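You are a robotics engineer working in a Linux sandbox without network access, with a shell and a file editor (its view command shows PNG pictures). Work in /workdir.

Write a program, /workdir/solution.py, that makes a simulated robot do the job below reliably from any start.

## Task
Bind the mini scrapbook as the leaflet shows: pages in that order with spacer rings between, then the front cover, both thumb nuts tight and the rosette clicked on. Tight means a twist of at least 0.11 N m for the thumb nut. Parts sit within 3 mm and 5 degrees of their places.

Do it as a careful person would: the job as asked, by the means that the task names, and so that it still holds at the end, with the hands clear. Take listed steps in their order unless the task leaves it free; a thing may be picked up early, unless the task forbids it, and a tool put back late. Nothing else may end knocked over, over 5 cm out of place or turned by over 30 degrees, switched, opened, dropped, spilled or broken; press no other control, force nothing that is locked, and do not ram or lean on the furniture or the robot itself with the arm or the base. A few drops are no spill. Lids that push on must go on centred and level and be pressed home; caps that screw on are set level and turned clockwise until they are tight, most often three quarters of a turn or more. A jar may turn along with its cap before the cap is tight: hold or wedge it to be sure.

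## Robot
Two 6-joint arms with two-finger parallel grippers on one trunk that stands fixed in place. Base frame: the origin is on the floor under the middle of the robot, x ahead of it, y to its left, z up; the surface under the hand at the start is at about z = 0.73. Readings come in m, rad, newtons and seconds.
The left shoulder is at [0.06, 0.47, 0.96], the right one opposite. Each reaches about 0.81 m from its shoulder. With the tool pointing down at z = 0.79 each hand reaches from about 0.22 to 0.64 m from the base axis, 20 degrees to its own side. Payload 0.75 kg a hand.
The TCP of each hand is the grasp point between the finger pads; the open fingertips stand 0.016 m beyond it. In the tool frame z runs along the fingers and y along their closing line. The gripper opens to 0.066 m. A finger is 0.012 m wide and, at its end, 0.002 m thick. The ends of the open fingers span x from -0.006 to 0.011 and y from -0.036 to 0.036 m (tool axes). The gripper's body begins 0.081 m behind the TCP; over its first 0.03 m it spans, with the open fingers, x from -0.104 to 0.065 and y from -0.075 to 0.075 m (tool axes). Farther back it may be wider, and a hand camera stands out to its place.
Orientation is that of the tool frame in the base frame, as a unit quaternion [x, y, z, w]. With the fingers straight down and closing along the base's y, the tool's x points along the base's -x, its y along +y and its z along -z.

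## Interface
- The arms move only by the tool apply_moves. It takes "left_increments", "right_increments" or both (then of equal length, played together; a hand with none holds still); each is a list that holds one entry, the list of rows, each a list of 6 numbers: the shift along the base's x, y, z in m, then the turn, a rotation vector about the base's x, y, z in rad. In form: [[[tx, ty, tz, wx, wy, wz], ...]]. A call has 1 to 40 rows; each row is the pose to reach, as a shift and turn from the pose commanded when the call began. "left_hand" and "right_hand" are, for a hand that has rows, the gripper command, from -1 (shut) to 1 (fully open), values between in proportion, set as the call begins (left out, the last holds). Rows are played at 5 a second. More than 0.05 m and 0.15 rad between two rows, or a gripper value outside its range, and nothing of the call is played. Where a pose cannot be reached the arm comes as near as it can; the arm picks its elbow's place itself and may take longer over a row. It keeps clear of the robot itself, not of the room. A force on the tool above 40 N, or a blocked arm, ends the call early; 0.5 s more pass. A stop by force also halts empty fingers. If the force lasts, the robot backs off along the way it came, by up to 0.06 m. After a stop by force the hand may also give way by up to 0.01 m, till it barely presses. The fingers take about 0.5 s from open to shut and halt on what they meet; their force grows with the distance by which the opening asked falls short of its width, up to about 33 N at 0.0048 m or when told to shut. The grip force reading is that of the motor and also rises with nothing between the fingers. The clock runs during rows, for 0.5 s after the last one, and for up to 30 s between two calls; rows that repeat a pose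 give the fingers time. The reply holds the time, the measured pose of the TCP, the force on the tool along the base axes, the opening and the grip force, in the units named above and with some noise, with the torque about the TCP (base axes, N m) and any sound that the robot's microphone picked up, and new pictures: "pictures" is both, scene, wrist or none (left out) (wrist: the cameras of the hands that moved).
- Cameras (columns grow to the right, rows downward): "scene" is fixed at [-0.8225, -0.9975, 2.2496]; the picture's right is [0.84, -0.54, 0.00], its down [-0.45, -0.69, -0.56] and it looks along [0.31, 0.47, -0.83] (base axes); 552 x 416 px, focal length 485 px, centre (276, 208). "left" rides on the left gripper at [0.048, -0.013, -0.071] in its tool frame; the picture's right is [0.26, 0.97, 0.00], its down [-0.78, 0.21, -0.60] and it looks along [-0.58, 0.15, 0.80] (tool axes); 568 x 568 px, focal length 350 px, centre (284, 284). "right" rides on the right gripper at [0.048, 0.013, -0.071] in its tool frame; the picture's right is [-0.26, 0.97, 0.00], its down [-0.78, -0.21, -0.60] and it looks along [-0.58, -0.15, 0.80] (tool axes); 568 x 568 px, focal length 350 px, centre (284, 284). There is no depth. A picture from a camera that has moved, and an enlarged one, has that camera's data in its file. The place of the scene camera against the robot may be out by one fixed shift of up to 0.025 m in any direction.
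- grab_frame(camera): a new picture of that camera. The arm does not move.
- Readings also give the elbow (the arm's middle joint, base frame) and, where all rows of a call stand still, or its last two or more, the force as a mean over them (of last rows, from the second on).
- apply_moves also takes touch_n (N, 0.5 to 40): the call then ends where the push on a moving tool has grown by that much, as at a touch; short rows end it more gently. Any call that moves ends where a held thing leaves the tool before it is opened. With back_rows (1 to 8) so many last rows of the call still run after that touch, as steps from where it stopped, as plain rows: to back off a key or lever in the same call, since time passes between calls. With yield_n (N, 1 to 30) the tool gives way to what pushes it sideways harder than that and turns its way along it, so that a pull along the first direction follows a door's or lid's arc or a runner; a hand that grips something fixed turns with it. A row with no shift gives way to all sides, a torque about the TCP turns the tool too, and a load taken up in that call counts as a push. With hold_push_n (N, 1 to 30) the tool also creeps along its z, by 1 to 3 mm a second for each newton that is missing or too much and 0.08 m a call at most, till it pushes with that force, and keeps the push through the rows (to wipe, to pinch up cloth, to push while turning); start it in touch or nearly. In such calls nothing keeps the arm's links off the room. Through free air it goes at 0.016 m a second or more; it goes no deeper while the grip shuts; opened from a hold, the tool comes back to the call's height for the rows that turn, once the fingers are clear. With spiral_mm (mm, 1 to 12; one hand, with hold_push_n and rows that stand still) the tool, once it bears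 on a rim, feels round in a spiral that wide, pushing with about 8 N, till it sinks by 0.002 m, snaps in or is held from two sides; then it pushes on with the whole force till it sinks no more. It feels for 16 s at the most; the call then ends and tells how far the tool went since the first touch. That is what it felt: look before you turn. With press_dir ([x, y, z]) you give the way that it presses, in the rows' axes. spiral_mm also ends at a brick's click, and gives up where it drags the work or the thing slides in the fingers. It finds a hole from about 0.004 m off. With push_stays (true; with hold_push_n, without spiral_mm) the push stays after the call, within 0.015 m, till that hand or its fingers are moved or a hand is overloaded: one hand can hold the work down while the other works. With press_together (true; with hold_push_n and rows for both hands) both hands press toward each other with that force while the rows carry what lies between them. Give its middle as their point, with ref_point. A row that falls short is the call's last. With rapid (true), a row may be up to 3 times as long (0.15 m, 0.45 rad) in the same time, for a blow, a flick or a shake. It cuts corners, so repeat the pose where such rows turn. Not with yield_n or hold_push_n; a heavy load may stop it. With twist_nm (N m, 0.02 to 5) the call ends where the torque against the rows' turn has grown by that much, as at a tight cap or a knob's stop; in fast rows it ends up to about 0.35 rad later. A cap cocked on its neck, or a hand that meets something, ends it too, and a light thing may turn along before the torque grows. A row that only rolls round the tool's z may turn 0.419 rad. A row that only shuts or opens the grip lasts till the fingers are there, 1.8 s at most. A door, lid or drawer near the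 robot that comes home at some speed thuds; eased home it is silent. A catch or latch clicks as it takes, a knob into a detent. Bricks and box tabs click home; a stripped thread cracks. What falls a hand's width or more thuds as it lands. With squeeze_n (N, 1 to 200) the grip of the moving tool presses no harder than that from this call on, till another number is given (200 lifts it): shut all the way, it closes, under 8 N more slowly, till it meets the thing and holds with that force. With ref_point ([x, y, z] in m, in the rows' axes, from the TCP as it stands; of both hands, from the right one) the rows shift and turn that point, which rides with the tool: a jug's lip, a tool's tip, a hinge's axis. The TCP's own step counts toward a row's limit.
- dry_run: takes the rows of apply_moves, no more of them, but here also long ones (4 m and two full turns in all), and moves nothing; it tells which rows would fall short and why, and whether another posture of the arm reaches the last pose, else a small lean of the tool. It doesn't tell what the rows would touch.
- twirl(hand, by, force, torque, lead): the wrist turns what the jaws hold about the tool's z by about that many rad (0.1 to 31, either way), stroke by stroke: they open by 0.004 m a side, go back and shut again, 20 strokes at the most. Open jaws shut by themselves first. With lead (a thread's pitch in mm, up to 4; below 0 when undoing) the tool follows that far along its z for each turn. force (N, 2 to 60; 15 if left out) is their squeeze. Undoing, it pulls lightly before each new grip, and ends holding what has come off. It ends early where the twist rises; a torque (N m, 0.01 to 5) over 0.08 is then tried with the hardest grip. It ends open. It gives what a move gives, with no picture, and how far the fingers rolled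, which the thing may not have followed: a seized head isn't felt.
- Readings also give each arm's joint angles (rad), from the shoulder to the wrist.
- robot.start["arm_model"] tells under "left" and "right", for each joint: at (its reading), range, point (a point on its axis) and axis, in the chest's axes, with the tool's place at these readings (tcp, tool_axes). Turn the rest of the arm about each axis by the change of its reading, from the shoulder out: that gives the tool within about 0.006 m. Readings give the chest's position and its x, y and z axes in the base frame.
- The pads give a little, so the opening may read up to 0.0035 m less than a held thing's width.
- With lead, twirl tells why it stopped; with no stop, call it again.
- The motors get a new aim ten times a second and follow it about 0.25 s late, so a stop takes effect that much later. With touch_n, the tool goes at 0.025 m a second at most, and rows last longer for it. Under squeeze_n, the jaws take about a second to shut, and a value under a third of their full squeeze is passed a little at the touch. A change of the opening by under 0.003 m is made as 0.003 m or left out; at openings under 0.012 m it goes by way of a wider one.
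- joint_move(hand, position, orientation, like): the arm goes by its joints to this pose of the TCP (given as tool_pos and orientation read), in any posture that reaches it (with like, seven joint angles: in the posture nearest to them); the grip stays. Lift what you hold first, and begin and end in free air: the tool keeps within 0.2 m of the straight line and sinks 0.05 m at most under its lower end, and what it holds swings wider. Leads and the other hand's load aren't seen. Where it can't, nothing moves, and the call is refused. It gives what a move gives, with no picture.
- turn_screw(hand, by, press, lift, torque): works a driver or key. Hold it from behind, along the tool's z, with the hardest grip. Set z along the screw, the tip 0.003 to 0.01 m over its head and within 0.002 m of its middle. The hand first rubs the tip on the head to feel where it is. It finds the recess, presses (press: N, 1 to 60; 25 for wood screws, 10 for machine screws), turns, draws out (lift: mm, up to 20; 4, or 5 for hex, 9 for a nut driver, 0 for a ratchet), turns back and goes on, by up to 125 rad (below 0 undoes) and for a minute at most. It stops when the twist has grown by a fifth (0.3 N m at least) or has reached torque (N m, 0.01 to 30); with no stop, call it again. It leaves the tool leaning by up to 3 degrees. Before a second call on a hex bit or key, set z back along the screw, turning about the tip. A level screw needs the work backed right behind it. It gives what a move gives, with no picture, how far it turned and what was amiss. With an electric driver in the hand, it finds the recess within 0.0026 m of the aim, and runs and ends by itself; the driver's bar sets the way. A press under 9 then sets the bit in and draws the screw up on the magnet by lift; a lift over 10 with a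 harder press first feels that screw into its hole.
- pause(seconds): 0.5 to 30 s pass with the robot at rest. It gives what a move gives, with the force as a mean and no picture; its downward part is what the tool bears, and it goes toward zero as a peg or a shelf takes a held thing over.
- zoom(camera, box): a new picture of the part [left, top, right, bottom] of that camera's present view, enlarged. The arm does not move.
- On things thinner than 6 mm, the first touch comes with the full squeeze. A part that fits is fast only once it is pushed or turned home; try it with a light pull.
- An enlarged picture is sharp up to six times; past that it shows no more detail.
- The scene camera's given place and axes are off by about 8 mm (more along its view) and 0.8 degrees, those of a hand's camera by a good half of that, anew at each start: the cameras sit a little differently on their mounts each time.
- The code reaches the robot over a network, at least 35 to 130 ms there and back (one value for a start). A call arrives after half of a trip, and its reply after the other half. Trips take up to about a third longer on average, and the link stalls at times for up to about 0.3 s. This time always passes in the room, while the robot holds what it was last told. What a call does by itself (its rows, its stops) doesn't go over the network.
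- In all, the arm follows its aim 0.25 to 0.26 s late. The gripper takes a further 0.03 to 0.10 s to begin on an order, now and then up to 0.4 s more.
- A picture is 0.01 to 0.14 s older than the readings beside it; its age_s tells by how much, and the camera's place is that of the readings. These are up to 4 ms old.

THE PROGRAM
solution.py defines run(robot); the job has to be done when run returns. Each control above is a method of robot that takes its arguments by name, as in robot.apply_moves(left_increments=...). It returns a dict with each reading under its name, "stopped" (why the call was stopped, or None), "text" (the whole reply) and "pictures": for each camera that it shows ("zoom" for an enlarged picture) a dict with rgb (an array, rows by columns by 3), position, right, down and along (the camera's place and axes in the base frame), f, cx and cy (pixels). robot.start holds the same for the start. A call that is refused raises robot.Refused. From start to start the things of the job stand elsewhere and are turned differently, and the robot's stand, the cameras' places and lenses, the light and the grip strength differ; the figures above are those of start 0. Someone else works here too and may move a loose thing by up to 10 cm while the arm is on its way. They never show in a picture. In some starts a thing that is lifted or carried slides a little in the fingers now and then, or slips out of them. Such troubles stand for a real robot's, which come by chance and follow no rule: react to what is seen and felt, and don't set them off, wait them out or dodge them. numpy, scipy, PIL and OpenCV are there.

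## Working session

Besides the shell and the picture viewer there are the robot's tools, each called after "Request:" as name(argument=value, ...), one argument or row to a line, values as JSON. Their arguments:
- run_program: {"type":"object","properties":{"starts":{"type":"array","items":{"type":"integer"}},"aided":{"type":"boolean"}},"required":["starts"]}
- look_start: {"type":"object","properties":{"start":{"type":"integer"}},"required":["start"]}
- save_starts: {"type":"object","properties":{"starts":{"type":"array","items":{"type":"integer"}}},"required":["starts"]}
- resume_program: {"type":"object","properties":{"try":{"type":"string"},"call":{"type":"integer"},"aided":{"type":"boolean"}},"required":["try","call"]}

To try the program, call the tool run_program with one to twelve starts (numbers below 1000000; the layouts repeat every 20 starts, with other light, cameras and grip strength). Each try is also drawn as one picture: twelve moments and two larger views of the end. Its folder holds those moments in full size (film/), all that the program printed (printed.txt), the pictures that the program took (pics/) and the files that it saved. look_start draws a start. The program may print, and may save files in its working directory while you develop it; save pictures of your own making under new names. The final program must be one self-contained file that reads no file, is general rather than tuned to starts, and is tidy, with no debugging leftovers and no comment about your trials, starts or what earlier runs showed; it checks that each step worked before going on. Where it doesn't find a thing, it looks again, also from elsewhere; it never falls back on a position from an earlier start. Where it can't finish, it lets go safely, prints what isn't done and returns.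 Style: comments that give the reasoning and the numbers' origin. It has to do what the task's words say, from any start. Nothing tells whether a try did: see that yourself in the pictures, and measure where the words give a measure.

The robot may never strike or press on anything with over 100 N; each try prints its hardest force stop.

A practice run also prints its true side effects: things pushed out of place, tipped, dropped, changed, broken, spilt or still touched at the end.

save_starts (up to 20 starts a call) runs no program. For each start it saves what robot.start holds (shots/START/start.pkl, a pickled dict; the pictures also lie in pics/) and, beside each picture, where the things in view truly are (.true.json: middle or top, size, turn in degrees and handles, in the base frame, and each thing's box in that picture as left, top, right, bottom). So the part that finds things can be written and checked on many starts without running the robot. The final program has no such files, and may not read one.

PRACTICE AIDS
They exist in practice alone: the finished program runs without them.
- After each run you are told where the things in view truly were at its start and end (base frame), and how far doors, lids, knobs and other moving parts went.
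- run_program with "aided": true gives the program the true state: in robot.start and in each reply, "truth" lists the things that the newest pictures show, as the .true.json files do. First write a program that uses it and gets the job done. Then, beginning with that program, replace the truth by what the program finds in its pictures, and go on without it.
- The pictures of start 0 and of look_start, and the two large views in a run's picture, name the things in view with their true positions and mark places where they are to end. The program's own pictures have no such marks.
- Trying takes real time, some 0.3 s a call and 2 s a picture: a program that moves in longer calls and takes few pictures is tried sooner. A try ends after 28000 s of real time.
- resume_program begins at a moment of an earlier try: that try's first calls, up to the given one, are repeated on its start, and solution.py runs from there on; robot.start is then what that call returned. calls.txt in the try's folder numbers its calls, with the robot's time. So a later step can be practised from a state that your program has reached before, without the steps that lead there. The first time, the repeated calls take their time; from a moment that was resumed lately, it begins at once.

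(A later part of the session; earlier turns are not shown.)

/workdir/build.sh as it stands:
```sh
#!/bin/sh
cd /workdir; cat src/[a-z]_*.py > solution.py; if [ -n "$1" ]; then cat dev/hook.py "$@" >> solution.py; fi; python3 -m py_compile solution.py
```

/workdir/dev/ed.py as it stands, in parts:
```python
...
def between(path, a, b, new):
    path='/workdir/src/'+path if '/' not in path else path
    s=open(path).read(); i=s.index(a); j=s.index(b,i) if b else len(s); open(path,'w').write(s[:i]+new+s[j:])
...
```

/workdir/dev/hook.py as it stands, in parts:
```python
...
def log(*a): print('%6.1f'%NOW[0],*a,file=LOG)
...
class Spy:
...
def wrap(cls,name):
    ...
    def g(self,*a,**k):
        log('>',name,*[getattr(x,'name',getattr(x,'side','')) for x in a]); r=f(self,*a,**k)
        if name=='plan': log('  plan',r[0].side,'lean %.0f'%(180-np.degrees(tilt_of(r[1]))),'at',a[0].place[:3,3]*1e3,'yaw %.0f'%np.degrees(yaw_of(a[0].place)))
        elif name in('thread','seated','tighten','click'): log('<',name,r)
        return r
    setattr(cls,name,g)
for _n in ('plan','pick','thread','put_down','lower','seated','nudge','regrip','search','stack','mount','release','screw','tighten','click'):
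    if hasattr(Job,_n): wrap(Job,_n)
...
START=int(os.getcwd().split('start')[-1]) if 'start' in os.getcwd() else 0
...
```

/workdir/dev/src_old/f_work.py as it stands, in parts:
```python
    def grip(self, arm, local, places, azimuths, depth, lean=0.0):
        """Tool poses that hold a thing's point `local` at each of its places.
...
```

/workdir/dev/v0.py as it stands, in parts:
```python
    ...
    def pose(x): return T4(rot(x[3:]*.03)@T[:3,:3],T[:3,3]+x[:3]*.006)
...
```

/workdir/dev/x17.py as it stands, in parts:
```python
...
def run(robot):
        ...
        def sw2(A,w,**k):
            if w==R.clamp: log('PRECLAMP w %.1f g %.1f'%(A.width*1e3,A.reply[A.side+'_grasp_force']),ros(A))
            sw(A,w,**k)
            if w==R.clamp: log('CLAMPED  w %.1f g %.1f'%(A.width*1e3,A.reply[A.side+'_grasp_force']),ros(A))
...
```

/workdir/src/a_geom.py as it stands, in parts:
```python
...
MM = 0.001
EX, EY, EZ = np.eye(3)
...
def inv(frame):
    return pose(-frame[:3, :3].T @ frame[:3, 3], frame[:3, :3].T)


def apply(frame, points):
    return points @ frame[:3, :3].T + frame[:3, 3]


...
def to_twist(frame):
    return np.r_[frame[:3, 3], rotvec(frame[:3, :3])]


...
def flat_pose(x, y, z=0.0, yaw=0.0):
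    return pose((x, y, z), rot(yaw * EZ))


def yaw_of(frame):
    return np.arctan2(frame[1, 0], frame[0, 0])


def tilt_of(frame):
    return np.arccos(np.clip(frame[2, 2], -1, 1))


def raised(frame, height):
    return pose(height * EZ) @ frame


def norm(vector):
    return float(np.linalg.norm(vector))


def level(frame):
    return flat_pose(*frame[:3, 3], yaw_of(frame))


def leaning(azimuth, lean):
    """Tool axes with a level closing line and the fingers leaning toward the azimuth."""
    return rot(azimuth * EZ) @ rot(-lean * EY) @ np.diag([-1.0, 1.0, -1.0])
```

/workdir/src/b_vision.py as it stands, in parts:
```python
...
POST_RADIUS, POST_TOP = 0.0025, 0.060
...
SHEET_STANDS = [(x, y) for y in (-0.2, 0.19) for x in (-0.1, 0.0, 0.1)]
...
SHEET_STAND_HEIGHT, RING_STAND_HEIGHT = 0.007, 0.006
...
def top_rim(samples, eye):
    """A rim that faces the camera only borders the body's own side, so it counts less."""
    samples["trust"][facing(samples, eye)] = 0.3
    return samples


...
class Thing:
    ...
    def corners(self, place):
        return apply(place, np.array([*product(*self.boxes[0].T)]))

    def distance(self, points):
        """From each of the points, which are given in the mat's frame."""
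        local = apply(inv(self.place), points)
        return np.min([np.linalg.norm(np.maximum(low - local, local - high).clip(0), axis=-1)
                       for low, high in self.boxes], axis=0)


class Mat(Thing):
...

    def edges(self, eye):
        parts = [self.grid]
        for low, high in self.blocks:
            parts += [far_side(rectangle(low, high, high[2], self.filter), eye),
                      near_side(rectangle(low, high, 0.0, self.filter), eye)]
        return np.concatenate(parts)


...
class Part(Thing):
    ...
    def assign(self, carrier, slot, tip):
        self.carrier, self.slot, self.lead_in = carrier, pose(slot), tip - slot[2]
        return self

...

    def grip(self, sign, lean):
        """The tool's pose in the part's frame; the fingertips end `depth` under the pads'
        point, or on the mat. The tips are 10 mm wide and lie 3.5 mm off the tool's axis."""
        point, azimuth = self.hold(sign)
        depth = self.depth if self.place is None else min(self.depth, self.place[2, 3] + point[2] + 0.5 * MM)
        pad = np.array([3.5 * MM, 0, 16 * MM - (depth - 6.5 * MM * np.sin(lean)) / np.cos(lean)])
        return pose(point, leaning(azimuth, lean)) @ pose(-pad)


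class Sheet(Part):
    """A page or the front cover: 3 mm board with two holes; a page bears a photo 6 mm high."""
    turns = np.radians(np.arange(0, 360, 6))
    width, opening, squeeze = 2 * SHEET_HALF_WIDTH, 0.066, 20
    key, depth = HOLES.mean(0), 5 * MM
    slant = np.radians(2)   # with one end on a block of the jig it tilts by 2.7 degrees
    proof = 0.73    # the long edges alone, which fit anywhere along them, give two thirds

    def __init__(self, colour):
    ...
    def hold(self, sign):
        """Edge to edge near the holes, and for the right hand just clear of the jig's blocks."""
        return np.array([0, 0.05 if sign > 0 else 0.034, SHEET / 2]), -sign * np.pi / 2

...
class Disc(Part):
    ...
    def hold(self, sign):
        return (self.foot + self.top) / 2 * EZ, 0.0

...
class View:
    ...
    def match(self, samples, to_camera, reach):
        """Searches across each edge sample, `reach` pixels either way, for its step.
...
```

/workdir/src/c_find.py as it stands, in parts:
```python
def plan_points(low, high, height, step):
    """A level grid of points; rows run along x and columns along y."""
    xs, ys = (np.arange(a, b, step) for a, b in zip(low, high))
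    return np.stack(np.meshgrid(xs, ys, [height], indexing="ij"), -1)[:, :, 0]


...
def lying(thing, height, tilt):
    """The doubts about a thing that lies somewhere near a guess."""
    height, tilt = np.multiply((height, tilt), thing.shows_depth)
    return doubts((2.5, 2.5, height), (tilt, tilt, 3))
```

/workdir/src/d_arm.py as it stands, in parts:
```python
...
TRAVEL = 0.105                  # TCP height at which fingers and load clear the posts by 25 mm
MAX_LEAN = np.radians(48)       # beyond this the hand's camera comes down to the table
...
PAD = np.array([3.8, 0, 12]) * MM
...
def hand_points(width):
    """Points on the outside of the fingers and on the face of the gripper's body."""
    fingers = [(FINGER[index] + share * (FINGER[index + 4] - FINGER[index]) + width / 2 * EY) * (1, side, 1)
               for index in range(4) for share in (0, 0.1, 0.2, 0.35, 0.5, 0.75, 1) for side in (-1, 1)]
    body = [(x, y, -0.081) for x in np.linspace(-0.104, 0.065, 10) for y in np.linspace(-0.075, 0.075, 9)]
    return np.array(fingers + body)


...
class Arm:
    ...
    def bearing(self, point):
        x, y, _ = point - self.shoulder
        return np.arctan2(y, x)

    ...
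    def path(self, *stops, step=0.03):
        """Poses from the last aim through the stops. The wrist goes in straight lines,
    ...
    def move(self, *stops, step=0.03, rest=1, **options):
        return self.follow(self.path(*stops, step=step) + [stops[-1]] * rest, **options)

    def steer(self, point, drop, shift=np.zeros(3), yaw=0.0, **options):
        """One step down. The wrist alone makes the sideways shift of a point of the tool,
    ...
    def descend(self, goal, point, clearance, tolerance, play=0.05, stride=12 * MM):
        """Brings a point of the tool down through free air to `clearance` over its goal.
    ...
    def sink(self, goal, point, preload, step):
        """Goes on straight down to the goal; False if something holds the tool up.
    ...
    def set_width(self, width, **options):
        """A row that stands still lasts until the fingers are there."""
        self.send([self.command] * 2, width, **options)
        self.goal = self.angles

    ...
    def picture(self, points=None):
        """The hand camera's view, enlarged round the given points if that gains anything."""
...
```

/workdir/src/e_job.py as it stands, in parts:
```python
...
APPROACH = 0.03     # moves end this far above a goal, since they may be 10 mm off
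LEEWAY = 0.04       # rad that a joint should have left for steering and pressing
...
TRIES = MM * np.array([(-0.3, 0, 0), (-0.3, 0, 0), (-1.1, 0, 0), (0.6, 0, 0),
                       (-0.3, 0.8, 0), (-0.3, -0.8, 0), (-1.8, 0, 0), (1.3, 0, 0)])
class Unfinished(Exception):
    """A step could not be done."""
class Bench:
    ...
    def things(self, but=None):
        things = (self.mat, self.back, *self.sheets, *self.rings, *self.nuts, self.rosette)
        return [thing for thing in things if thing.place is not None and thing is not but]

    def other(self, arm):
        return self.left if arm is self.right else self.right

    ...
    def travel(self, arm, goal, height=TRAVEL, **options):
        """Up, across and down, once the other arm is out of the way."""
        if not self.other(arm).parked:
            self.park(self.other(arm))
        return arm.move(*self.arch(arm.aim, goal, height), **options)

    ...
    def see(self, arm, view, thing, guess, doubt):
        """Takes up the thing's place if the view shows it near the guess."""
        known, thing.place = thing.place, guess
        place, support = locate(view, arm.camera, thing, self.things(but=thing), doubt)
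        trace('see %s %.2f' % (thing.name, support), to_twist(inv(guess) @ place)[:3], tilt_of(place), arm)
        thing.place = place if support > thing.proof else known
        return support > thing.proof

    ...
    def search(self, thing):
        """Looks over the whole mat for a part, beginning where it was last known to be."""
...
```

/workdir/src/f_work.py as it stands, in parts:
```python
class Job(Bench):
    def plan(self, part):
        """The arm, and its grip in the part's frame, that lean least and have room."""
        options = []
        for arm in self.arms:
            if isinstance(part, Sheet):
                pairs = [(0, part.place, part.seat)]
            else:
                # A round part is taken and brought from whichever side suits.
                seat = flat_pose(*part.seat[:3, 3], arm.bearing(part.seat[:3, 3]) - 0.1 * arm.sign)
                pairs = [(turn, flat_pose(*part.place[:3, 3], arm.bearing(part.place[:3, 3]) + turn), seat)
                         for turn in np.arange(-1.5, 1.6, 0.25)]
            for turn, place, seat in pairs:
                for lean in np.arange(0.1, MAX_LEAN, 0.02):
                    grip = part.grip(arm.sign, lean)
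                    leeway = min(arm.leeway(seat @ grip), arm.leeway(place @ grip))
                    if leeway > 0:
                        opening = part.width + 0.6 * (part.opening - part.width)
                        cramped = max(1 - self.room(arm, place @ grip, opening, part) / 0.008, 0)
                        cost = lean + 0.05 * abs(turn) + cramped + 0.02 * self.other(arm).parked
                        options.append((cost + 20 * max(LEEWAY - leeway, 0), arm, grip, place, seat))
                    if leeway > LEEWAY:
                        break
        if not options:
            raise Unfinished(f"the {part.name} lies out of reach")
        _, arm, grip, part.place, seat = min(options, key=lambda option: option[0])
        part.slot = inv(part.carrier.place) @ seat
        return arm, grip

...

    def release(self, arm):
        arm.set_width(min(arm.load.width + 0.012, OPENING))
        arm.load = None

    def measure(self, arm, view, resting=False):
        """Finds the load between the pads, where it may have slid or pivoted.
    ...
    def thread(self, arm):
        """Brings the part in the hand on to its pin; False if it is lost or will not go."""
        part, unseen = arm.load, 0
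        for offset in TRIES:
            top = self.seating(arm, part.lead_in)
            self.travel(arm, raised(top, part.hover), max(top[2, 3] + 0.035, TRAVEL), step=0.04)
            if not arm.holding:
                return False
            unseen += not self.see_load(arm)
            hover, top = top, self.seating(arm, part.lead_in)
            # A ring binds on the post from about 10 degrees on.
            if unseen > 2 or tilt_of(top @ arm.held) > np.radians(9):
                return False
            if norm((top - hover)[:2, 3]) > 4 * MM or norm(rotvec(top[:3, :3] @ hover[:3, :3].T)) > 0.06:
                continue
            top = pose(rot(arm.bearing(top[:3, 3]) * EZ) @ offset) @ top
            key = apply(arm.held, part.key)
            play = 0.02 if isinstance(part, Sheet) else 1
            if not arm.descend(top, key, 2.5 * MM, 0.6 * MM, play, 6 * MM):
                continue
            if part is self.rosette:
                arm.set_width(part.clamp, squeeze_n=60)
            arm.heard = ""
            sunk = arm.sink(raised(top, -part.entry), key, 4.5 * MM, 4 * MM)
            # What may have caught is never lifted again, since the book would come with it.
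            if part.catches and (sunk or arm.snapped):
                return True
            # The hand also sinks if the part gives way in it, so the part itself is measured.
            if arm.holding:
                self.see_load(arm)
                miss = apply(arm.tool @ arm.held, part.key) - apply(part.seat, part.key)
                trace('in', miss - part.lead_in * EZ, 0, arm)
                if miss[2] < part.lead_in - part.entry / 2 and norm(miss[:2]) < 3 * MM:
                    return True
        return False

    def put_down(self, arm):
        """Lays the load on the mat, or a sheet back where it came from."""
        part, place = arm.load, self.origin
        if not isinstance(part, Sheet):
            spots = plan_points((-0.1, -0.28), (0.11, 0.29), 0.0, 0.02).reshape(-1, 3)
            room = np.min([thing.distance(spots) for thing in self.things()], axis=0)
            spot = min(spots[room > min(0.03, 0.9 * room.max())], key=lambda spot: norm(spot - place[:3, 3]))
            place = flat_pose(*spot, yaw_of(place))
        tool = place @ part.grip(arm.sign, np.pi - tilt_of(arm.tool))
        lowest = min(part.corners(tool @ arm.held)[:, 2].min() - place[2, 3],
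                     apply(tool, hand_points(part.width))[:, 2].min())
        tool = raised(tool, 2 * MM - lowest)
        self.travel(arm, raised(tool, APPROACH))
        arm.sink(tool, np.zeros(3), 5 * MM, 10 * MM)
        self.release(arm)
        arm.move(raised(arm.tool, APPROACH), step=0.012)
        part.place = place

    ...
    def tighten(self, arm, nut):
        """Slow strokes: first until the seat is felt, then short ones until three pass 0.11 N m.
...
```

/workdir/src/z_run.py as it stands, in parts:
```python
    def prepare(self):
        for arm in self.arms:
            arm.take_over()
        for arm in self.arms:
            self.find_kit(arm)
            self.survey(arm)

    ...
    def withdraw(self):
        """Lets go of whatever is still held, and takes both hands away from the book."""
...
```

```bash
cd /workdir; for d in runs/039_*; do echo "== $d"; grep -E "PICKED|CLAMP|THREADED|see stud|left the tool|r in |heard" $d/log.txt | grep -v "stud 0.00" | sed 's/array//; s/  */ /g' | cut -c1-70 | awk '/PICKED/{printf "\n"} {sub(/^ ?[0-9.]+ /,""); printf "%s ; ", $0}'; echo; done | sed 's/PRECLAMP/PRE/g; s/CLAMPED/CL/g; s/r see //g'
```

```text
== runs/039_start200

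PICKED w 23.0 (([-358.3, 81.7, -787.2]), 1) ; stud 0.86 [-0.3 0.1 -0. ] 0.1 ; PRE w 27.3 g 6.9 (([-478.4, 72.1, -766.4]), 1) ; CL w 26.9 g 19.9 (([-478.3, 72.3, -766. ]), 1) ; THREADED True False (([-478.3, 72.2, -762.4]), 1) ; 
PICKED w 23.0 (([-353.6, 79.7, -788.1]), 0) ; stud 0.86 [ 0.9 -0. 0. ] 0.1 ; PRE w 27.3 g 7.4 (([-477.5, 72.9, -768.8]), 0) ; CL w 26.9 g 24.8 (([-477.4, 73.6, -766.7]), 0) ; THREADED True False (([-477.7, 73.6, -763.3]), 0) ; 
PICKED w 23.0 (([-353.3, 80.7, -788.1]), 1) ; stud 0.86 [-0.9 -0.5 0. ] 0.1 ; PRE w 27.3 g 6.3 (([-476.7, 73.4, -767.3]), 0) ; CL w 26.9 g 20.3 (([-476.5, 72.9, -766.8]), 0) ; THREADED True False (([-476.5, 73.5, -762.7]), 0) ; 
PICKED w 23.0 (([-353. , 80.1, -786.4]), 1) ; stud 0.86 [-0.6 0.2 0. ] 0.1 ; PRE w 27.3 g 6.8 (([-476.2, 73.5, -768. ]), 0) ; CL w 26.9 g 20.1 (([-475.7, 74.3, -765.7]), 0) ; r in [-0.1 -0.1 -1.5] 0.0 [0.9 0.3 5.3] w 26.9 lead -3.0 [([478 ; THREADED True False (([-476.8, 73. , -764.2]), 1) ; stud 0.93 [0.4 0.6 0. ] 0.1 ; PRE w 26.9 g 7.3 (([-477.5, 72.7, -769.1]), 1) ; CL w 26.5 g 19.1 (([-477.3, 73.2, -766.8]), 0) ; TEXT heard: snap ; 
== runs/039_start206

PICKED w 22.8 (([-407.6, 131.2, -787.3]), 1) ; stud 0.89 [ 0.4 -0.4 -0. ] 0.0 ; PRE w 27.1 g 6.0 (([-527.3, 123.3, -768.5]), 0) ; CL w 26.4 g 26.0 (([-528.7, 121.7, -768.6]), 1) ; r in [ 1.9 1.3 -1.6] 0.0 [-5.3 -2.9 7.5] w 26.4 lead -0.4 [([52 ; THREADED True False (([-529.6, 121.7, -764.3]), 1) ; 
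PICKED w 22.6 (([-399.4, 133.1, -787.5]), 0) ; stud 0.89 [0.7 0.5 0. ] 0.0 ; PRE w 27.0 g 7.1 (([-528.3, 122.8, -769.2]), 0) ; CL w 26.4 g 27.1 (([-526.8, 123.7, -765.6]), 0) ; THREADED True False (([-527.4, 123.3, -762.4]), 0) ; 
PICKED w 22.8 (([-404.7, 126.6, -788.5]), 1) ; stud 0.93 [-1.3 -0.7 0. ] 0.0 ; PRE w 26.9 g 7.6 (([-525.2, 123.4, -765.6]), 0) ; CL w 26.3 g 26.6 (([-525. , 123.3, -765.2]), 0) ; r in [-0.9 0.7 -1.4] 0.0 [2.4 2.9 6.7] w 26.3 lead -2.3 [([526, ; stud 0.89 [0.7 0.4 0. ] 0.0 ; PRE w 26.3 g 26.7 (([-526.9, 123.5, -767.1]), 1) ; CL w 26.3 g 26.4 (([-526.7, 123.7, -766.8]), 1) ; r in [-0.8 -0.7 -1.5] 0.0 [-7.2 -5.3 8.5] w 26.3 lead -1.5 [([5 ; stud 0.89 [ 0.3 0.4 -0. ] 0.0 ; PRE w 26.3 g 27.1 (([-527.3, 123.4, -766.8]), 1) ; CL w 26.3 g 26.5 (([-527.1, 123.5, -766.4]), 1) ; r in [-0.1 -0.4 -1.1] 0.0 [2.7 1.6 5.2] w 26.3 lead -3.4 [([527 ; stud 0.93 [-0.7 -0.7 -0. ] 0.0 ; PRE w 26.3 g 26.2 (([-527.7, 122.9, -769.2]), 1) ; CL w 26.3 g 27.0 (([-527.9, 122.7, -768.9]), 1) ; THREADED True False (([-527.3, 123.1, -763.5]), 1) ; 
PICKED w 22.9 (([-400.8, 130.2, -785.4]), 0) ; stud 0.93 [-0.4 -0.4 0. ] 0.0 ; PRE w 27.1 g 5.8 (([-525.4, 123.9, -767.5]), 0) ; CL w 26.4 g 26.5 (([-524.2, 124.8, -764.9]), 0) ; r in [-1.5 -0.7 -0.7] 0.0 [-11.4 -7.2 7.8] w 26.4 lead -3.9 [([ ; stud 0.89 [1.1 0.9 0. ] 0.0 ; PRE w 26.4 g 25.9 (([-526.6, 123.8, -769.2]), 1) ; CL w 26.4 g 25.7 (([-526.2, 123.7, -768.7]), 1) ; THREADED True False (([-527.8, 123. , -763.1]), 1) ; stud 0.93 [-1.3 -0.7 0. ] 0.0 ; PRE w 27.0 g 6.5 (([-525.9, 124. , -769.1]), 0) ; CL w 26.4 g 26.0 (([-525.4, 124.6, -767.2]), 1) ; r in [-0.7 -0.8 -0.6] 0.0 [-12.7 -9.9 9.2] w 26.4 lead -1.2 [([ ; stud 0.89 [ 1.1 0.5 -0. ] 0.0 ; PRE w 26.4 g 25.8 (([-528.1, 123.5, -767.8]), 1) ; CL w 26.4 g 26.6 (([-527.6, 123.8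, -767.2]), 1) ; TEXT heard: snap ; 
== runs/039_start207

PICKED w 23.5 (([-308.1, 84.4, -787.5]), 0) ; stud 0.89 [0.8 0.1 0. ] 0.0 ; PRE w 26.7 g 6.5 (([-428.2, 72.6, -768.4]), 1) ; CL w 26.7 g 25.2 (([-429.1, 72.4, -768.2]), 1) ; stud 0.32 [ 3. 3. -0.] 0.0 ; r in [2. 1.3 0.5] 0.0 [ 0.9 -0.1 8.8] w 26.7 lead 0.6 [([431, - ; stud 0.89 [0. 0.1 0. ] 0.0 ; PRE w 26.7 g 24.6 (([-428.1, 72.6, -769.1]), 1) ; CL w 26.7 g 25.1 (([-428. , 72.6, -768.9]), 1) ; THREADED True False (([-428. , 72.5, -763.5]), 1) ; 
PICKED w 22.9 (([-302.3, 78.7, -786.8]), 0) ; stud 0.89 [-0.5 0. -0. ] 0.0 ; PRE w 27.7 g 5.5 (([-427.8, 72.8, -768.3]), 1) ; CL w 27.3 g 23.0 (([-427.6, 73. , -767.9]), 1) ; THREADED True False (([-427.9, 73.3, -763.4]), 1) ; 
PICKED w 23.5 (([-301.8, 82.7, -786.3]), 0) ; stud 0.89 [-0.1 -0.9 -0. ] 0.0 ; PRE w 27.7 g 5.9 (([-425.9, 74.2, -766.6]), 0) ; CL w 27.1 g 23.5 (([-426.2, 74.4, -766. ]), 0) ; THREADED True False (([-427.1, 73.8, -763.2]), 0) ; 
PICKED w 22.9 (([-303.3, 78. , -787.2]), 1) ; stud 0.86 [-0.3 0.1 -0. ] 0.0 ; PRE w 27.7 g 5.6 (([-426.2, 73.6, -767.5]), 1) ; CL w 27.1 g 24.3 (([-425.5, 74.2, -767.3]), 0) ; r in [-1. -0.2 -0.1] 0.0 [-8.3 -9.3 8.6] w 27.1 lead -0.1 [([42 ; stud 0.93 [ 0.7 0.9 -0. ] 0.0 ; PRE w 27.1 g 23.1 (([-427.4, 73.1, -768.3]), 1) ; CL w 27.1 g 23.2 (([-427.2, 73.2, -768. ]), 1) ; THREADED True False (([-427. , 73.3, -763.4]), 1) ; stud 0.93 [-0.6 -0.8 -0. ] 0.0 ; PRE w 27.7 g 5.8 (([-427.5, 73.8, -768.4]), 1) ; CL w 27.1 g 23.3 (([-426.6, 73.1, -768.1]), 1) ; TEXT heard: snap ; 
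== runs/039_start215

PICKED w 23.6 (([-390.8, 85. , -787.9]), 1) ; stud 0.93 [-1.1 0.7 0. ] 0.1 ; PRE w 27.2 g 6.1 (([-526.6, 72.7, -767.5]), 1) ; CL w 26.8 g 16.0 (([-526.4, 72.3, -767.1]), 1) ; THREADED True False (([-526.8, 72.2, -763.2]), 1) ; 
PICKED w 23.4 (([-384.6, 81.1, -788.2]), 0) ; stud 0.93 [-0.1 -0.2 0. ] 0.1 ; PRE w 27.2 g 7.0 (([-526.3, 72.6, -768.1]), 0) ; CL w 26.8 g 16.4 (([-527.8, 73.5, -767.5]), 1) ; stud 0.33 [0.7 0.5 0. ] 0.1 ; r in [ 2.2 -0.4 0.3] 0.0 [-4.7 -3.9 8.3] w 26.8 lead -1.3 [([52 ; stud 0.93 [0.7 0.2 0. ] 0.1 ; PRE w 26.8 g 16.7 (([-526.1, 73.7, -767.8]), 0) ; CL w 26.8 g 16.4 (([-526.1, 73.7, -767.6]), 0) ; THREADED True False (([-527. , 73.2, -762.9]), 1) ; 
PICKED w 22.8 (([-383.5, 80.4, -787. ]), 0) ; stud 0.93 [-0.3 -0.4 0. ] 0.1 ; PRE w 27.1 g 6.4 (([-526.9, 73.7, -766.5]), 0) ; CL w 26.8 g 16.4 (([-526.4, 74.1, -765.6]), 0) ; THREADED True False (([-526.9, 73.5, -762. ]), 0) ; 
PICKED w 22.2 (([-383.5, 79.9, -788. ]), 1) ; stud 0.93 [-0.2 -0.2 0. ] 0.1 ; PRE w 27.1 g 6.9 (([-526.4, 74.4, -768.2]), 2) ; CL w 26.7 g 16.4 (([-526.8, 74.6, -768. ]), 2) ; stud 0.50 [3.5 1.8 0. ] 0.1 ; r in [ 0.6 -0.7 0.2] 0.0 [-7.2 -5.8 7.3] w 26.7 lead -2.8 [([52 ; stud 0.93 [ 0.5 -0.2 0. ] 0.1 ; PRE w 26.7 g 16.3 (([-526.7, 74.2, -768.1]), 2) ; CL w 26.7 g 16.7 (([-526.7, 74.2, -767.9]), 2) ; THREADED True False (([-527.5, 72.8, -762.3]), 2) ; stud 0.93 [0.6 0.3 0. ] 0.1 ; PRE w 27.1 g 6.6 (([-527.3, 74. , -768.4]), 1) ; CL w 26.7 g 15.8 (([-527.2, 73.8, -768.1]), 1) ; TEXT heard: snap ; 
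== runs/039_start218

PICKED w 23.0 (([-336. , 42.6, -786. ]), 0) ; stud 0.93 [ 0.3 0.4 -0. ] 0.1 ; PRE w 27.6 g 6.4 (([-476.5, 23. , -767.8]), 0) ; CL w 27.0 g 31.6 (([-477. , 22.9, -767.6]), 0) ; THREADED True False (([-477.6, 23. , -761.8]), 1) ; 
PICKED w 22.4 (([-333.2, 49.8, -786.6]), 0) ; stud 0.93 [-0.4 -0.1 -0. ] 0.1 ; PRE w 27.6 g 7.6 (([-477.2, 22.7, -767.3]), 0) ; CL w 27.0 g 31.4 (([-477.1, 23.2, -766.7]), 0) ; THREADED True False (([-476.8, 23.9, -762.1]), 0) ; 
PICKED w 23.2 (([-333.9, 50.6, -786. ]), 0) ; stud 0.89 [-0.3 -0.5 0. ] 0.1 ; PRE w 27.6 g 7.0 (([-476.9, 23.5, -768.4]), 0) ; CL w 27.0 g 31.8 (([-476.6, 23.7, -767.6]), 0) ; THREADED True False (([-476.7, 23.9, -762.9]), 0) ; 
PICKED w 23.0 (([-334.4, 48.2, -786.4]), 0) ; stud 0.93 [0.7 0.3 0. ] 0.1 ; PRE w 27.4 g 7.4 (([-477.5, 23.4, -767.3]), 1) ; CL w 26.8 g 31.2 (([-476.8, 24. , -766.7]), 1) ; THREADED True False (([-477.2, 23.9, -763. ]), 1) ; stud 1.00 [-0.1 -0.3 0. ] 0.1 ; PRE w 27.4 g 7.1 (([-476.9, 23.3, -768. ]), 0) ; CL w 26.8 g 30.9 (([-477.1, 23.5, -767.8]), 0) ; TEXT heard: snap ; 
== runs/039_start219

PICKED w 23.0 (([-307.9, 134.1, -785.7]), 0) ; stud 0.93 [ 0.5 0.1 -0. ] 0.1 ; PRE w 27.7 g 5.7 (([-425.9, 122.6, -766.6]), 0) ; CL w 27.2 g 24.0 (([-425.9, 122.7, -766.2]), 0) ; r in [-0.5 0.9 -0.7] 0.0 [-2.8 -2.9 10.9] w 27.2 lead 1.5 [([42 ; stud 0.96 [ 0.5 0.1 -0. ] 0.1 ; stud 0.93 [-0.1 -0.1 0. ] 0.1 ; PRE w 27.0 g 24.1 (([-427.4, 123.3, -768.8]), 1) ; CL w 27.0 g 24.6 (([-427.3, 123.5, -768.5]), 1) ; THREADED True False (([-427.6, 123.3, -763.1]), 1) ; 
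PICKED w 23.1 (([-302. , 127.8, -786.2]), 1) ; stud 0.93 [-1.5 -0.6 0. ] 0.1 ; PRE w 27.4 g 6.7 (([-426.8, 123. , -768.7]), 1) ; CL w 27.2 g 24.6 (([-425.6, 124.5, -766.7]), 0) ; THREADED True False (([-426.3, 123.7, -763.4]), 1) ; 
PICKED w 23.0 (([-301.9, 128.5, -786.9]), 0) ; stud 1.00 [-0.2 0.1 -0. ] 0.1 ; PRE w 27.6 g 6.6 (([-425.8, 123.7, -768.5]), 1) ; CL w 27.0 g 24.6 (([-426.2, 123.4, -768.2]), 1) ; THREADED True False (([-425.8, 123.9, -763.4]), 1) ; 
PICKED w 23.1 (([-299.3, 129.9, -786.1]), 0) ; stud 0.93 [0.3 0.1 0. ] 0.1 ; PRE w 27.4 g 7.2 (([-426.1, 123.6, -768.2]), 1) ; CL w 27.0 g 24.9 (([-426.5, 122.5, -767.9]), 1) ; r in [ 1.6 0.8 -0.9] 0.0 [-2.7 -4.1 9.2] w 27.0 lead 1.1 [([429 ; stud 0.93 [-0.1 -0.1 0. ] 0.1 ; PRE w 27.0 g 24.9 (([-426.4, 122.8, -769.1]), 1) ; CL w 27.0 g 24.7 (([-426.2, 123.1, -768.8]), 1) ; THREADED True False (([-426.2, 123.3, -763.4]), 1) ; stud 0.96 [-0.3 -0.1 0. ] 0.1 ; PRE w 27.4 g 6.5 (([-425.5, 124.6, -766.9]), 1) ; CL w 26.9 g 25.0 (([-425.6, 124.7, -766.8]), 1) ; r in [ 0.2 -0.7 -0.8] 0.0 [-4.5 -4.9 9.3] w 26.9 lead -0.1 [([4 ; stud 0.93 [0.1 0. 0. ] 0.1 ; PRE w 26.9 g 25.1 (([-426.3, 123.7, -767.9]), 2) ; CL w 26.9 g 24.0 (([-426.3, 123.7, -767.7]), 2) ; TEXT heard: snap ; 
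```

```bash
cd /workdir && for d in runs/037_*; do echo "== $d"; grep -E "BOOK|MOVE" $d/log.txt | sed -n '1p;$p' | cut -c1-170; done; for d in runs/036_*; do echo "== $d"; grep TRUTH $d/log.txt | tr ' ' '\n' | grep -E "^(page|cover)" | python3 -c "
import sys,re
L={}
for l in sys.stdin:
    m=re.match(r'(\w+)\((-?\d+),(-?\d+),(-?\d+)\|(-?\d+)\|(\d+)',l); n,x,y,z,a,t=m.groups(); x,y,z,a=int(x),int(y),int(z),int(a)
    if -90<y<40 and z<802: L[n[0],round((z-755)/9) if z!=778 or n=='page' else 'b']=(x,y,a)
print(' '.join('%s%s:%d,%d|%d'%(*k,*v) for k,v in sorted(L.items(),key=lambda kv:str(kv[0][1]))))"; done
```

```text
== runs/037_start121
== runs/037_start123
 906.0    MOVE 755:428,-25|-91|0 764:429,-24|-90|0 773:427,-24|-91|0 778:428,-25|-91|0 782:427,-24|-91|0 791:428,-24|-91|0 799:427,-24|-91|0 pad [-50.2 389.  159.4] lean 
 979.7    MOVE 755:428,-25|-91|0 764:429,-24|-90|0 773:427,-23|-91|0 778:428,-25|-91|0 782:427,-23|-91|0 791:428,-23|-91|0 799:427,-24|-91|0 pad [ 47.2 -49.6  99.3] lean 
== runs/037_start126
1050.7    MOVE 755:528,-75|-90|0 764:529,-75|-89|0 773:528,-74|-89|0 778:528,-75|-89|0 782:527,-74|-89|0 791:529,-75|-87|0 799:530,-75|-87|0 pad [45.3 10.9 88.6] lean 21
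1179.4    MOVE 755:527,-75|-90|0 764:528,-75|-89|0 773:528,-74|-89|0 778:527,-75|-90|0 782:527,-74|-89|0 791:528,-75|-88|0 799:529,-75|-88|0 pad [ 43.5 -49.4  99.1] lean 
== runs/037_start135
1056.1    MOVE 755:528,-25|-89|0 764:527,-24|-89|0 773:528,-24|-88|0 778:528,-25|-89|0 782:527,-24|-89|0 791:528,-24|-89|0 799:526,-25|-90|0 pad [-166.2  368.9  153.9] le
1159.3    MOVE 755:528,-25|-90|0 764:527,-24|-90|0 773:528,-24|-89|0 778:528,-25|-90|0 782:527,-24|-90|0 791:528,-23|-90|0 799:526,-25|-91|0 pad [ 43.7 -50.1  98.3] lean 
== runs/037_start138
 987.4    MOVE 755:478,25|-90|0 764:476,26|-92|0 773:476,26|-91|0 778:477,25|-90|0 782:477,26|-91|0 791:477,26|-90|0 799:478,25|-89|0 pad [-104.1  360.8  156.8] lean 0
1064.2    MOVE 755:478,25|-89|0 764:477,26|-91|0 773:477,26|-90|0 778:478,25|-89|0 782:477,26|-90|0 791:477,27|-89|0 799:478,26|-89|0 pad [ 44.7 -49.   98. ] lean 34
== runs/037_start139
 910.0    MOVE 755:428,-76|-91|0 764:426,-75|-91|0 773:426,-75|-91|0 778:427,-76|-90|0 782:425,-75|-92|0 791:425,-75|-92|0 799:428,-75|-89|0 pad [43.1 10.2 86.6] lean 6
 963.2    MOVE 755:428,-75|-91|0 764:426,-74|-91|0 773:426,-74|-90|0 778:427,-75|-90|0 782:425,-74|-92|0 791:425,-74|-91|0 799:428,-75|-89|0 pad [ 44.2 -49.4  96.1] lean 
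== runs/036_start100
p0:478,-25|-89 p1:477,-23|-89 p2:477,-24|-90 p3:477,-23|-90 c3:478,-24|-90 p4:476,-24|-90 c5:478,-25|-89 cb:477,-25|-90
== runs/036_start101
p0:428,-75|-91 p1:426,-75|-91 p2:426,-75|-92 p3:427,-75|-91 p4:425,-75|-92 c5:425,-75|-92 cb:428,-76|-90
== runs/036_start102
p0:428,-24|-91 p1:427,-24|-91 p2:427,-24|-91 p3:427,-24|-91 p4:427,-24|-91 c5:427,-24|-91 cb:427,-25|-90
== runs/036_start106
p0:528,-74|-89 p1:530,-74|-88 p2:531,-74|-87 p3:527,-74|-90 p4:528,-74|-89 c5:528,-76|-90 cb:528,-75|-89
== runs/036_start107
p0:428,-26|-90 p1:428,-24|-89 p2:428,-24|-89 c3:428,-24|-90 p3:428,-24|-90 p4:428,-25|-90 c5:427,-25|-90 cb:427,-26|-90
== runs/036_start109
p0:527,-75|-91 p1:528,-74|-90 p2:527,-75|-90 p3:527,-75|-90 p4:526,-74|-90 c5:528,-76|-89 cb:527,-76|-90
== runs/036_start110
p0:478,-75|-89 p1:479,-74|-89 p2:479,-74|-88 p3:477,-74|-89 p4:477,-74|-89 c5:478,-75|-88 cb:478,-75|-89
== runs/036_start113
p0:428,-26|-90 p1:427,-24|-89 p2:428,-24|-89 c3:427,-24|-90 p3:428,-24|-90 p4:428,-24|-90 c5:427,-25|-90 cb:428,-25|-89
== runs/036_start115
p0:528,-25|-89 p1:527,-24|-90 p2:527,-25|-88 p3:527,-24|-90 p4:527,-24|-89 c5:526,-26|-90 cb:527,-25|-89
== runs/036_start116
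p0:528,-75|-91 p1:528,-75|-91 p2:527,-75|-90 p3:527,-75|-90 p4:527,-74|-90 c5:527,-75|-90 cb:527,-75|-90
== runs/036_start118
p0:478,25|-91 p1:478,25|-90 p2:477,25|-91 p3:477,26|-91 p4:477,26|-91 c5:476,25|-91 cb:478,25|-91
== runs/036_start119
p0:428,-75|-91 p1:426,-74|-91 p2:426,-75|-92 p3:425,-75|-92 p4:425,-75|-92 c5:429,-75|-88 cb:428,-74|-90
```

```bash
cd /workdir
cp -r src dev/src_s10 && python3 - <<'E'
import sys; sys.path.insert(0,'dev'); from ed import *
between(B,'    def grip(self, sign, lean):','class Sheet(Part):','''    def grasp(self, place, sign, lean, slide=0.0):
        """The tool's pose for taking it at that place, and the point between the pads.

        The jaws are level, and their tips end `depth` under its lower side, or on the mat.
        The tips are 10 mm wide and lie 3.5 mm off the tool's axis.
        """
        point, azimuth = self.hold(sign)
        point = point + slide * EY
        low = apply(place, point) - abs(place[2, 0]) * self.width / 2 * EZ
        depth = min(self.depth, low[2] + 0.5 * MM)
        pad = np.array([3.5 * MM, 0, 16 * MM - (depth - 6.5 * MM * np.sin(lean)) / np.cos(lean)])
        return pose(low, leaning(yaw_of(place) + azimuth, lean)) @ pose(-pad), point

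    def askew(self, held, sign):
        """Whether it sits so badly in the jaws that it has to be taken anew."""
        return False


''')
sub(B,'''    def edges(self, eye):
        parts = [top_rim(''','''    def askew(self, held, sign):
        return abs(held[1, 2]) > np.radians(4) or abs(apply(inv(held), PAD) - self.hold(sign)[0])[1] > 8 * MM

    def edges(self, eye):
        parts = [top_rim(''')
between(F,'    def plan(self, part):','    def release(self, arm):','''    def ways(self, arm, part):
        """Ways to take a part: their cost, how far along it, its place, and where it then goes."""
        if isinstance(part, Sheet):
            # One that has fallen awkwardly is taken where there is room, and laid on a stand.
            stand = self.free_stand(part, part.place)
            return [(0, 0, part.place, part.seat)] + [
                (0.3 - slide, slide, part.place, stand) for slide in (-0.015, -0.03, -0.045, -0.06)]
        # A round part is taken and brought from whichever side suits.
        seat = flat_pose(*part.seat[:3, 3], arm.bearing(part.seat[:3, 3]) - 0.1 * arm.sign)
        return [(0.05 * abs(turn), 0, flat_pose(*part.place[:3, 3], arm.bearing(part.place[:3, 3]) + turn), seat)
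                for turn in np.arange(-1.5, 1.6, 0.25)]

    def plan(self, part, failed):
        """The arm, lean and slide that lean least, have room, and are not near those that failed."""
        options = []
        for arm in self.arms:
            for cost, slide, place, seat in self.ways(arm, part):
                for lean in np.arange(0.1, MAX_LEAN, 0.02):
                    tool, goal = (part.grasp(end, arm.sign, lean, slide)[0] for end in (place, seat))
                    leeway = min(arm.leeway(goal), arm.leeway(tool))
                    if leeway > 0:
                        opening = part.width + 0.6 * (part.opening - part.width)
                        cramped = max(1 - self.room(arm, tool, opening, part) / 0.008, 0)
                        worn = sum(norm(to_twist(inv(tool) @ old) * [1, 1, 1, 0.03, 0.03, 0.03]) < 0.01
                                   for old in failed)
                        options.append((cost + lean + cramped + 0.25 * worn + 20 * max(LEEWAY - leeway, 0)
                                        + 0.02 * self.other(arm).parked, arm, lean, slide, place, seat))
                    if leeway > LEEWAY:
                        break
        if not options:
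            raise Unfinished(f"the {part.name} lies out of reach")
        _, arm, lean, slide, part.place, seat = min(options, key=lambda option: option[0])
        if not isinstance(part, Sheet):
            part.slot = inv(part.carrier.place) @ seat
        return arm, lean, slide

    def pick(self, part):
        """Finds the part, takes it and lifts it; gives the arm that has it."""
        failed = []
        for attempt in range(10):
            if part.place is None:
                self.search(part)
            arm, *way = self.plan(part, failed)
            guess, (planned, _) = part.place, part.grasp(part.place, arm.sign, *way)
            self.travel(arm, raised(planned, APPROACH), step=0.04, width=part.opening)
            view = arm.picture(part.corners(guess))
            if not self.see(arm, view, part, guess, lying(part, *((1.5, 3) if attempt else (0.5, 1)))):
                self.search(part)
                continue
            if not isinstance(part, Sheet):
                part.place = flat_pose(*np.maximum(part.place[:3, 3], (-1, -1, 0)), yaw_of(guess))
            tool, point = part.grasp(part.place, arm.sign, *way)
            # The wrist alone steers only a few millimetres.
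            if norm((tool - planned)[:3, 3]) < 4 * MM:
                if self.take(arm, part, tool, point):
                    return arm
                failed.append(tool)
        raise Unfinished(f"the {part.name} could not be picked up")

    def take(self, arm, part, tool, point):
        """Goes down to the tool's pose, closes on that point of the part, and lifts it."""
        pads = apply(inv(tool) @ part.place, point)
        if not arm.descend(tool, pads, 0.5 * MM, 1.2 * MM):
            return False
        if apply(tool, hand_points(part.opening))[:, 2].min() < MM:
            # The edge of a sheet on the mat is only 3 mm high, so the tips feel for the mat.
            arm.sink(raised(tool, -2 * MM), pads, 2 * MM, 2 * MM)
        arm.set_width(0, squeeze_n=part.squeeze)
        # The jaws centre what they close on.
        held = inv(arm.tool) @ part.place
        arm.load, arm.held = part, pose(-apply(held, point)[1] * EY) @ held
        if arm.holding:
            if part.shows_depth:
                self.measure(arm, arm.picture(part.corners(part.place)), resting=True)
            arm.move(raised(arm.tool, APPROACH), step=0.01, rest=0)
        if arm.holding:
            self.origin, part.place = part.place, None
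            return True
        self.release(arm)
        arm.move(raised(arm.tool, max(TRAVEL / 2 - arm.tool[2, 3], 0.01)), step=0.015)
        return False

''')
sub(F,'''        for offset in TRIES:
''','''        for offset in TRIES:
            if part.askew(arm.held, arm.sign):
                return False
''')
sub(F,'''            if not arm.descend(top, key, 2.5 * MM, 0.6 * MM, play, 6 * MM):
                continue
            if part is self.rosette:
                arm.set_width(part.clamp, squeeze_n=60)
''','''            if part is self.rosette:
                # A firmer grip shifts the hand, so it is taken while there is room to steer.
                arm.descend(top, key, 0.013, MM, play, 8 * MM)
                arm.set_width(part.clamp, squeeze_n=60)
            if not arm.descend(top, key, 2.5 * MM, 0.6 * MM, play, 6 * MM):
                continue
''')
between(F,'    def put_down(self, arm):','        lowest = min(','''    def free_stand(self, sheet, near):
        stands = [flat_pose(x, y, SHEET_STAND_HEIGHT) for x, y in SHEET_STANDS]
        others = [other for other in self.things(but=sheet) if isinstance(other, Sheet)]
        return min(stands, key=lambda stand: norm((stand - near)[:2, 3])
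                   + any(other.distance(stand[:3, 3]) < 0.03 for other in others))

    def free_spot(self, near):
        spots = plan_points((-0.1, -0.28), (0.11, 0.29), 0.0, 0.02).reshape(-1, 3)
        room = np.min([thing.distance(spots) for thing in self.things()], axis=0)
        spot = min(spots[room > min(0.03, 0.9 * room.max())], key=lambda spot: norm(spot - near[:3, 3]))
        return flat_pose(*spot, yaw_of(near))

    def put_down(self, arm):
        """Lays the load near where it came from: a sheet on a stand, all else on the mat."""
        part = arm.load
        place = self.free_stand(part, self.origin) if isinstance(part, Sheet) else self.free_spot(self.origin)
        tool = place @ inv(level(arm.tool @ arm.held)) @ arm.tool
''')
E
sed -n '/def put_down/,/part.place = place/p' src/f_work.py; grep -n "\.grip(" src/*.py
sed -i "s/if name=='plan': log('  plan',r\[0\].side,'lean %.0f'%(180-np.degrees(tilt_of(r\[1\]))),'at',a\[0\].place\[:3,3\]\*1e3,'yaw %.0f'%np.degrees(yaw_of(a\[0\].place)))/if name=='plan': log('  plan',r[0].side,'lean %.0f slide %.0f'%(np.degrees(r[1]),r[2]*1e3),'at',a[0].place[:3,3]*1e3,'yaw %.0f tilt %.0f'%(np.degrees(yaw_of(a[0].place)),np.degrees(tilt_of(a[0].place))))/; s/elif name in('thread',/elif name in('take','thread',/; s/for _n in ('plan','pick',/for _n in ('plan','pick','take',/" dev/hook.py; grep -n "name=='plan'" dev/hook.py | cut -c1-120
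```

```text
    def put_down(self, arm):
        """Lays the load near where it came from: a sheet on a stand, all else on the mat."""
        part = arm.load
        place = self.free_stand(part, self.origin) if isinstance(part, Sheet) else self.free_spot(self.origin)
        tool = place @ inv(level(arm.tool @ arm.held)) @ arm.tool
        lowest = min(part.corners(tool @ arm.held)[:, 2].min() - place[2, 3],
                     apply(tool, hand_points(part.width))[:, 2].min())
        tool = raised(tool, 2 * MM - lowest)
        self.travel(arm, raised(tool, APPROACH))
        arm.sink(tool, np.zeros(3), 5 * MM, 10 * MM)
        self.release(arm)
        arm.move(raised(arm.tool, APPROACH), step=0.012)
        part.place = place
60:        if name=='plan': log('  plan',r[0].side,'lean %.0f slide %.0f'%(np.degrees(r[1]),r[2]*1e3),'at',a[0].place[:3
```

```bash
cd /workdir && cat > dev/x18.py <<'E'
def take_well(job,S):
    for k in range(4):
        A=job.pick(S)
        if not S.askew(A.held,A.sign):
            A.move(raised(A.tool,TRAVEL-A.tool[2,3]))
            seen=A.holding and job.measure(A,A.picture(S.corners(A.tool@A.held)))
            log('HELD',seen,'pad',apply(inv(A.held),PAD)*1e3,'roll %.1f tilt %.1f'%(np.degrees(A.held[1,2]),np.degrees(tilt_of(A.tool@A.held))))
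            if A.holding and not S.askew(A.held,A.sign): return A,k
        if A.holding: job.put_down(A)
        else: job.release(A); S.place=job.origin
    raise Unfinished('never held well')
def run(robot):
    robot=Spy(robot,2700); job=Job(robot); rng=np.random.default_rng(START); res=[]
    job.prepare()
    for i in range(9):
        S=job.sheets[(i+START)%6]; S.assign(job.back,.021*EZ,POST_TOP)
        try:
            A,_=take_well(job,S); o=job.origin
            d=np.array([rng.choice([-1,1])*rng.uniform(.015,.05),rng.uniform(-.025,.025),rng.uniform(.04,.08)]); yaw=rng.uniform(-.25,.25)
            if abs(o[0,3]+d[0])>.125: d[0]*=-1
            A.move(flat_pose(*(o[:3,3]+d),yaw)@inv(A.held)); job.release(A); S.place=o
            t0=NOW[0]; log('DROP',S.name,d*1e3,'%.0f'%np.degrees(yaw)); robot.grab_frame(camera='scene')
            A,k=take_well(job,S); log('RECOVERED relays',k,'in %.0f s'%(NOW[0]-t0)); res.append(k)
            job.put_down(A)
        except Exception:
            log('FAILED',traceback.format_exc()[-300:]); res.append('F')
    print(res); job.withdraw()
E
./build.sh dev/x18.py
```

```text
(no output)
```

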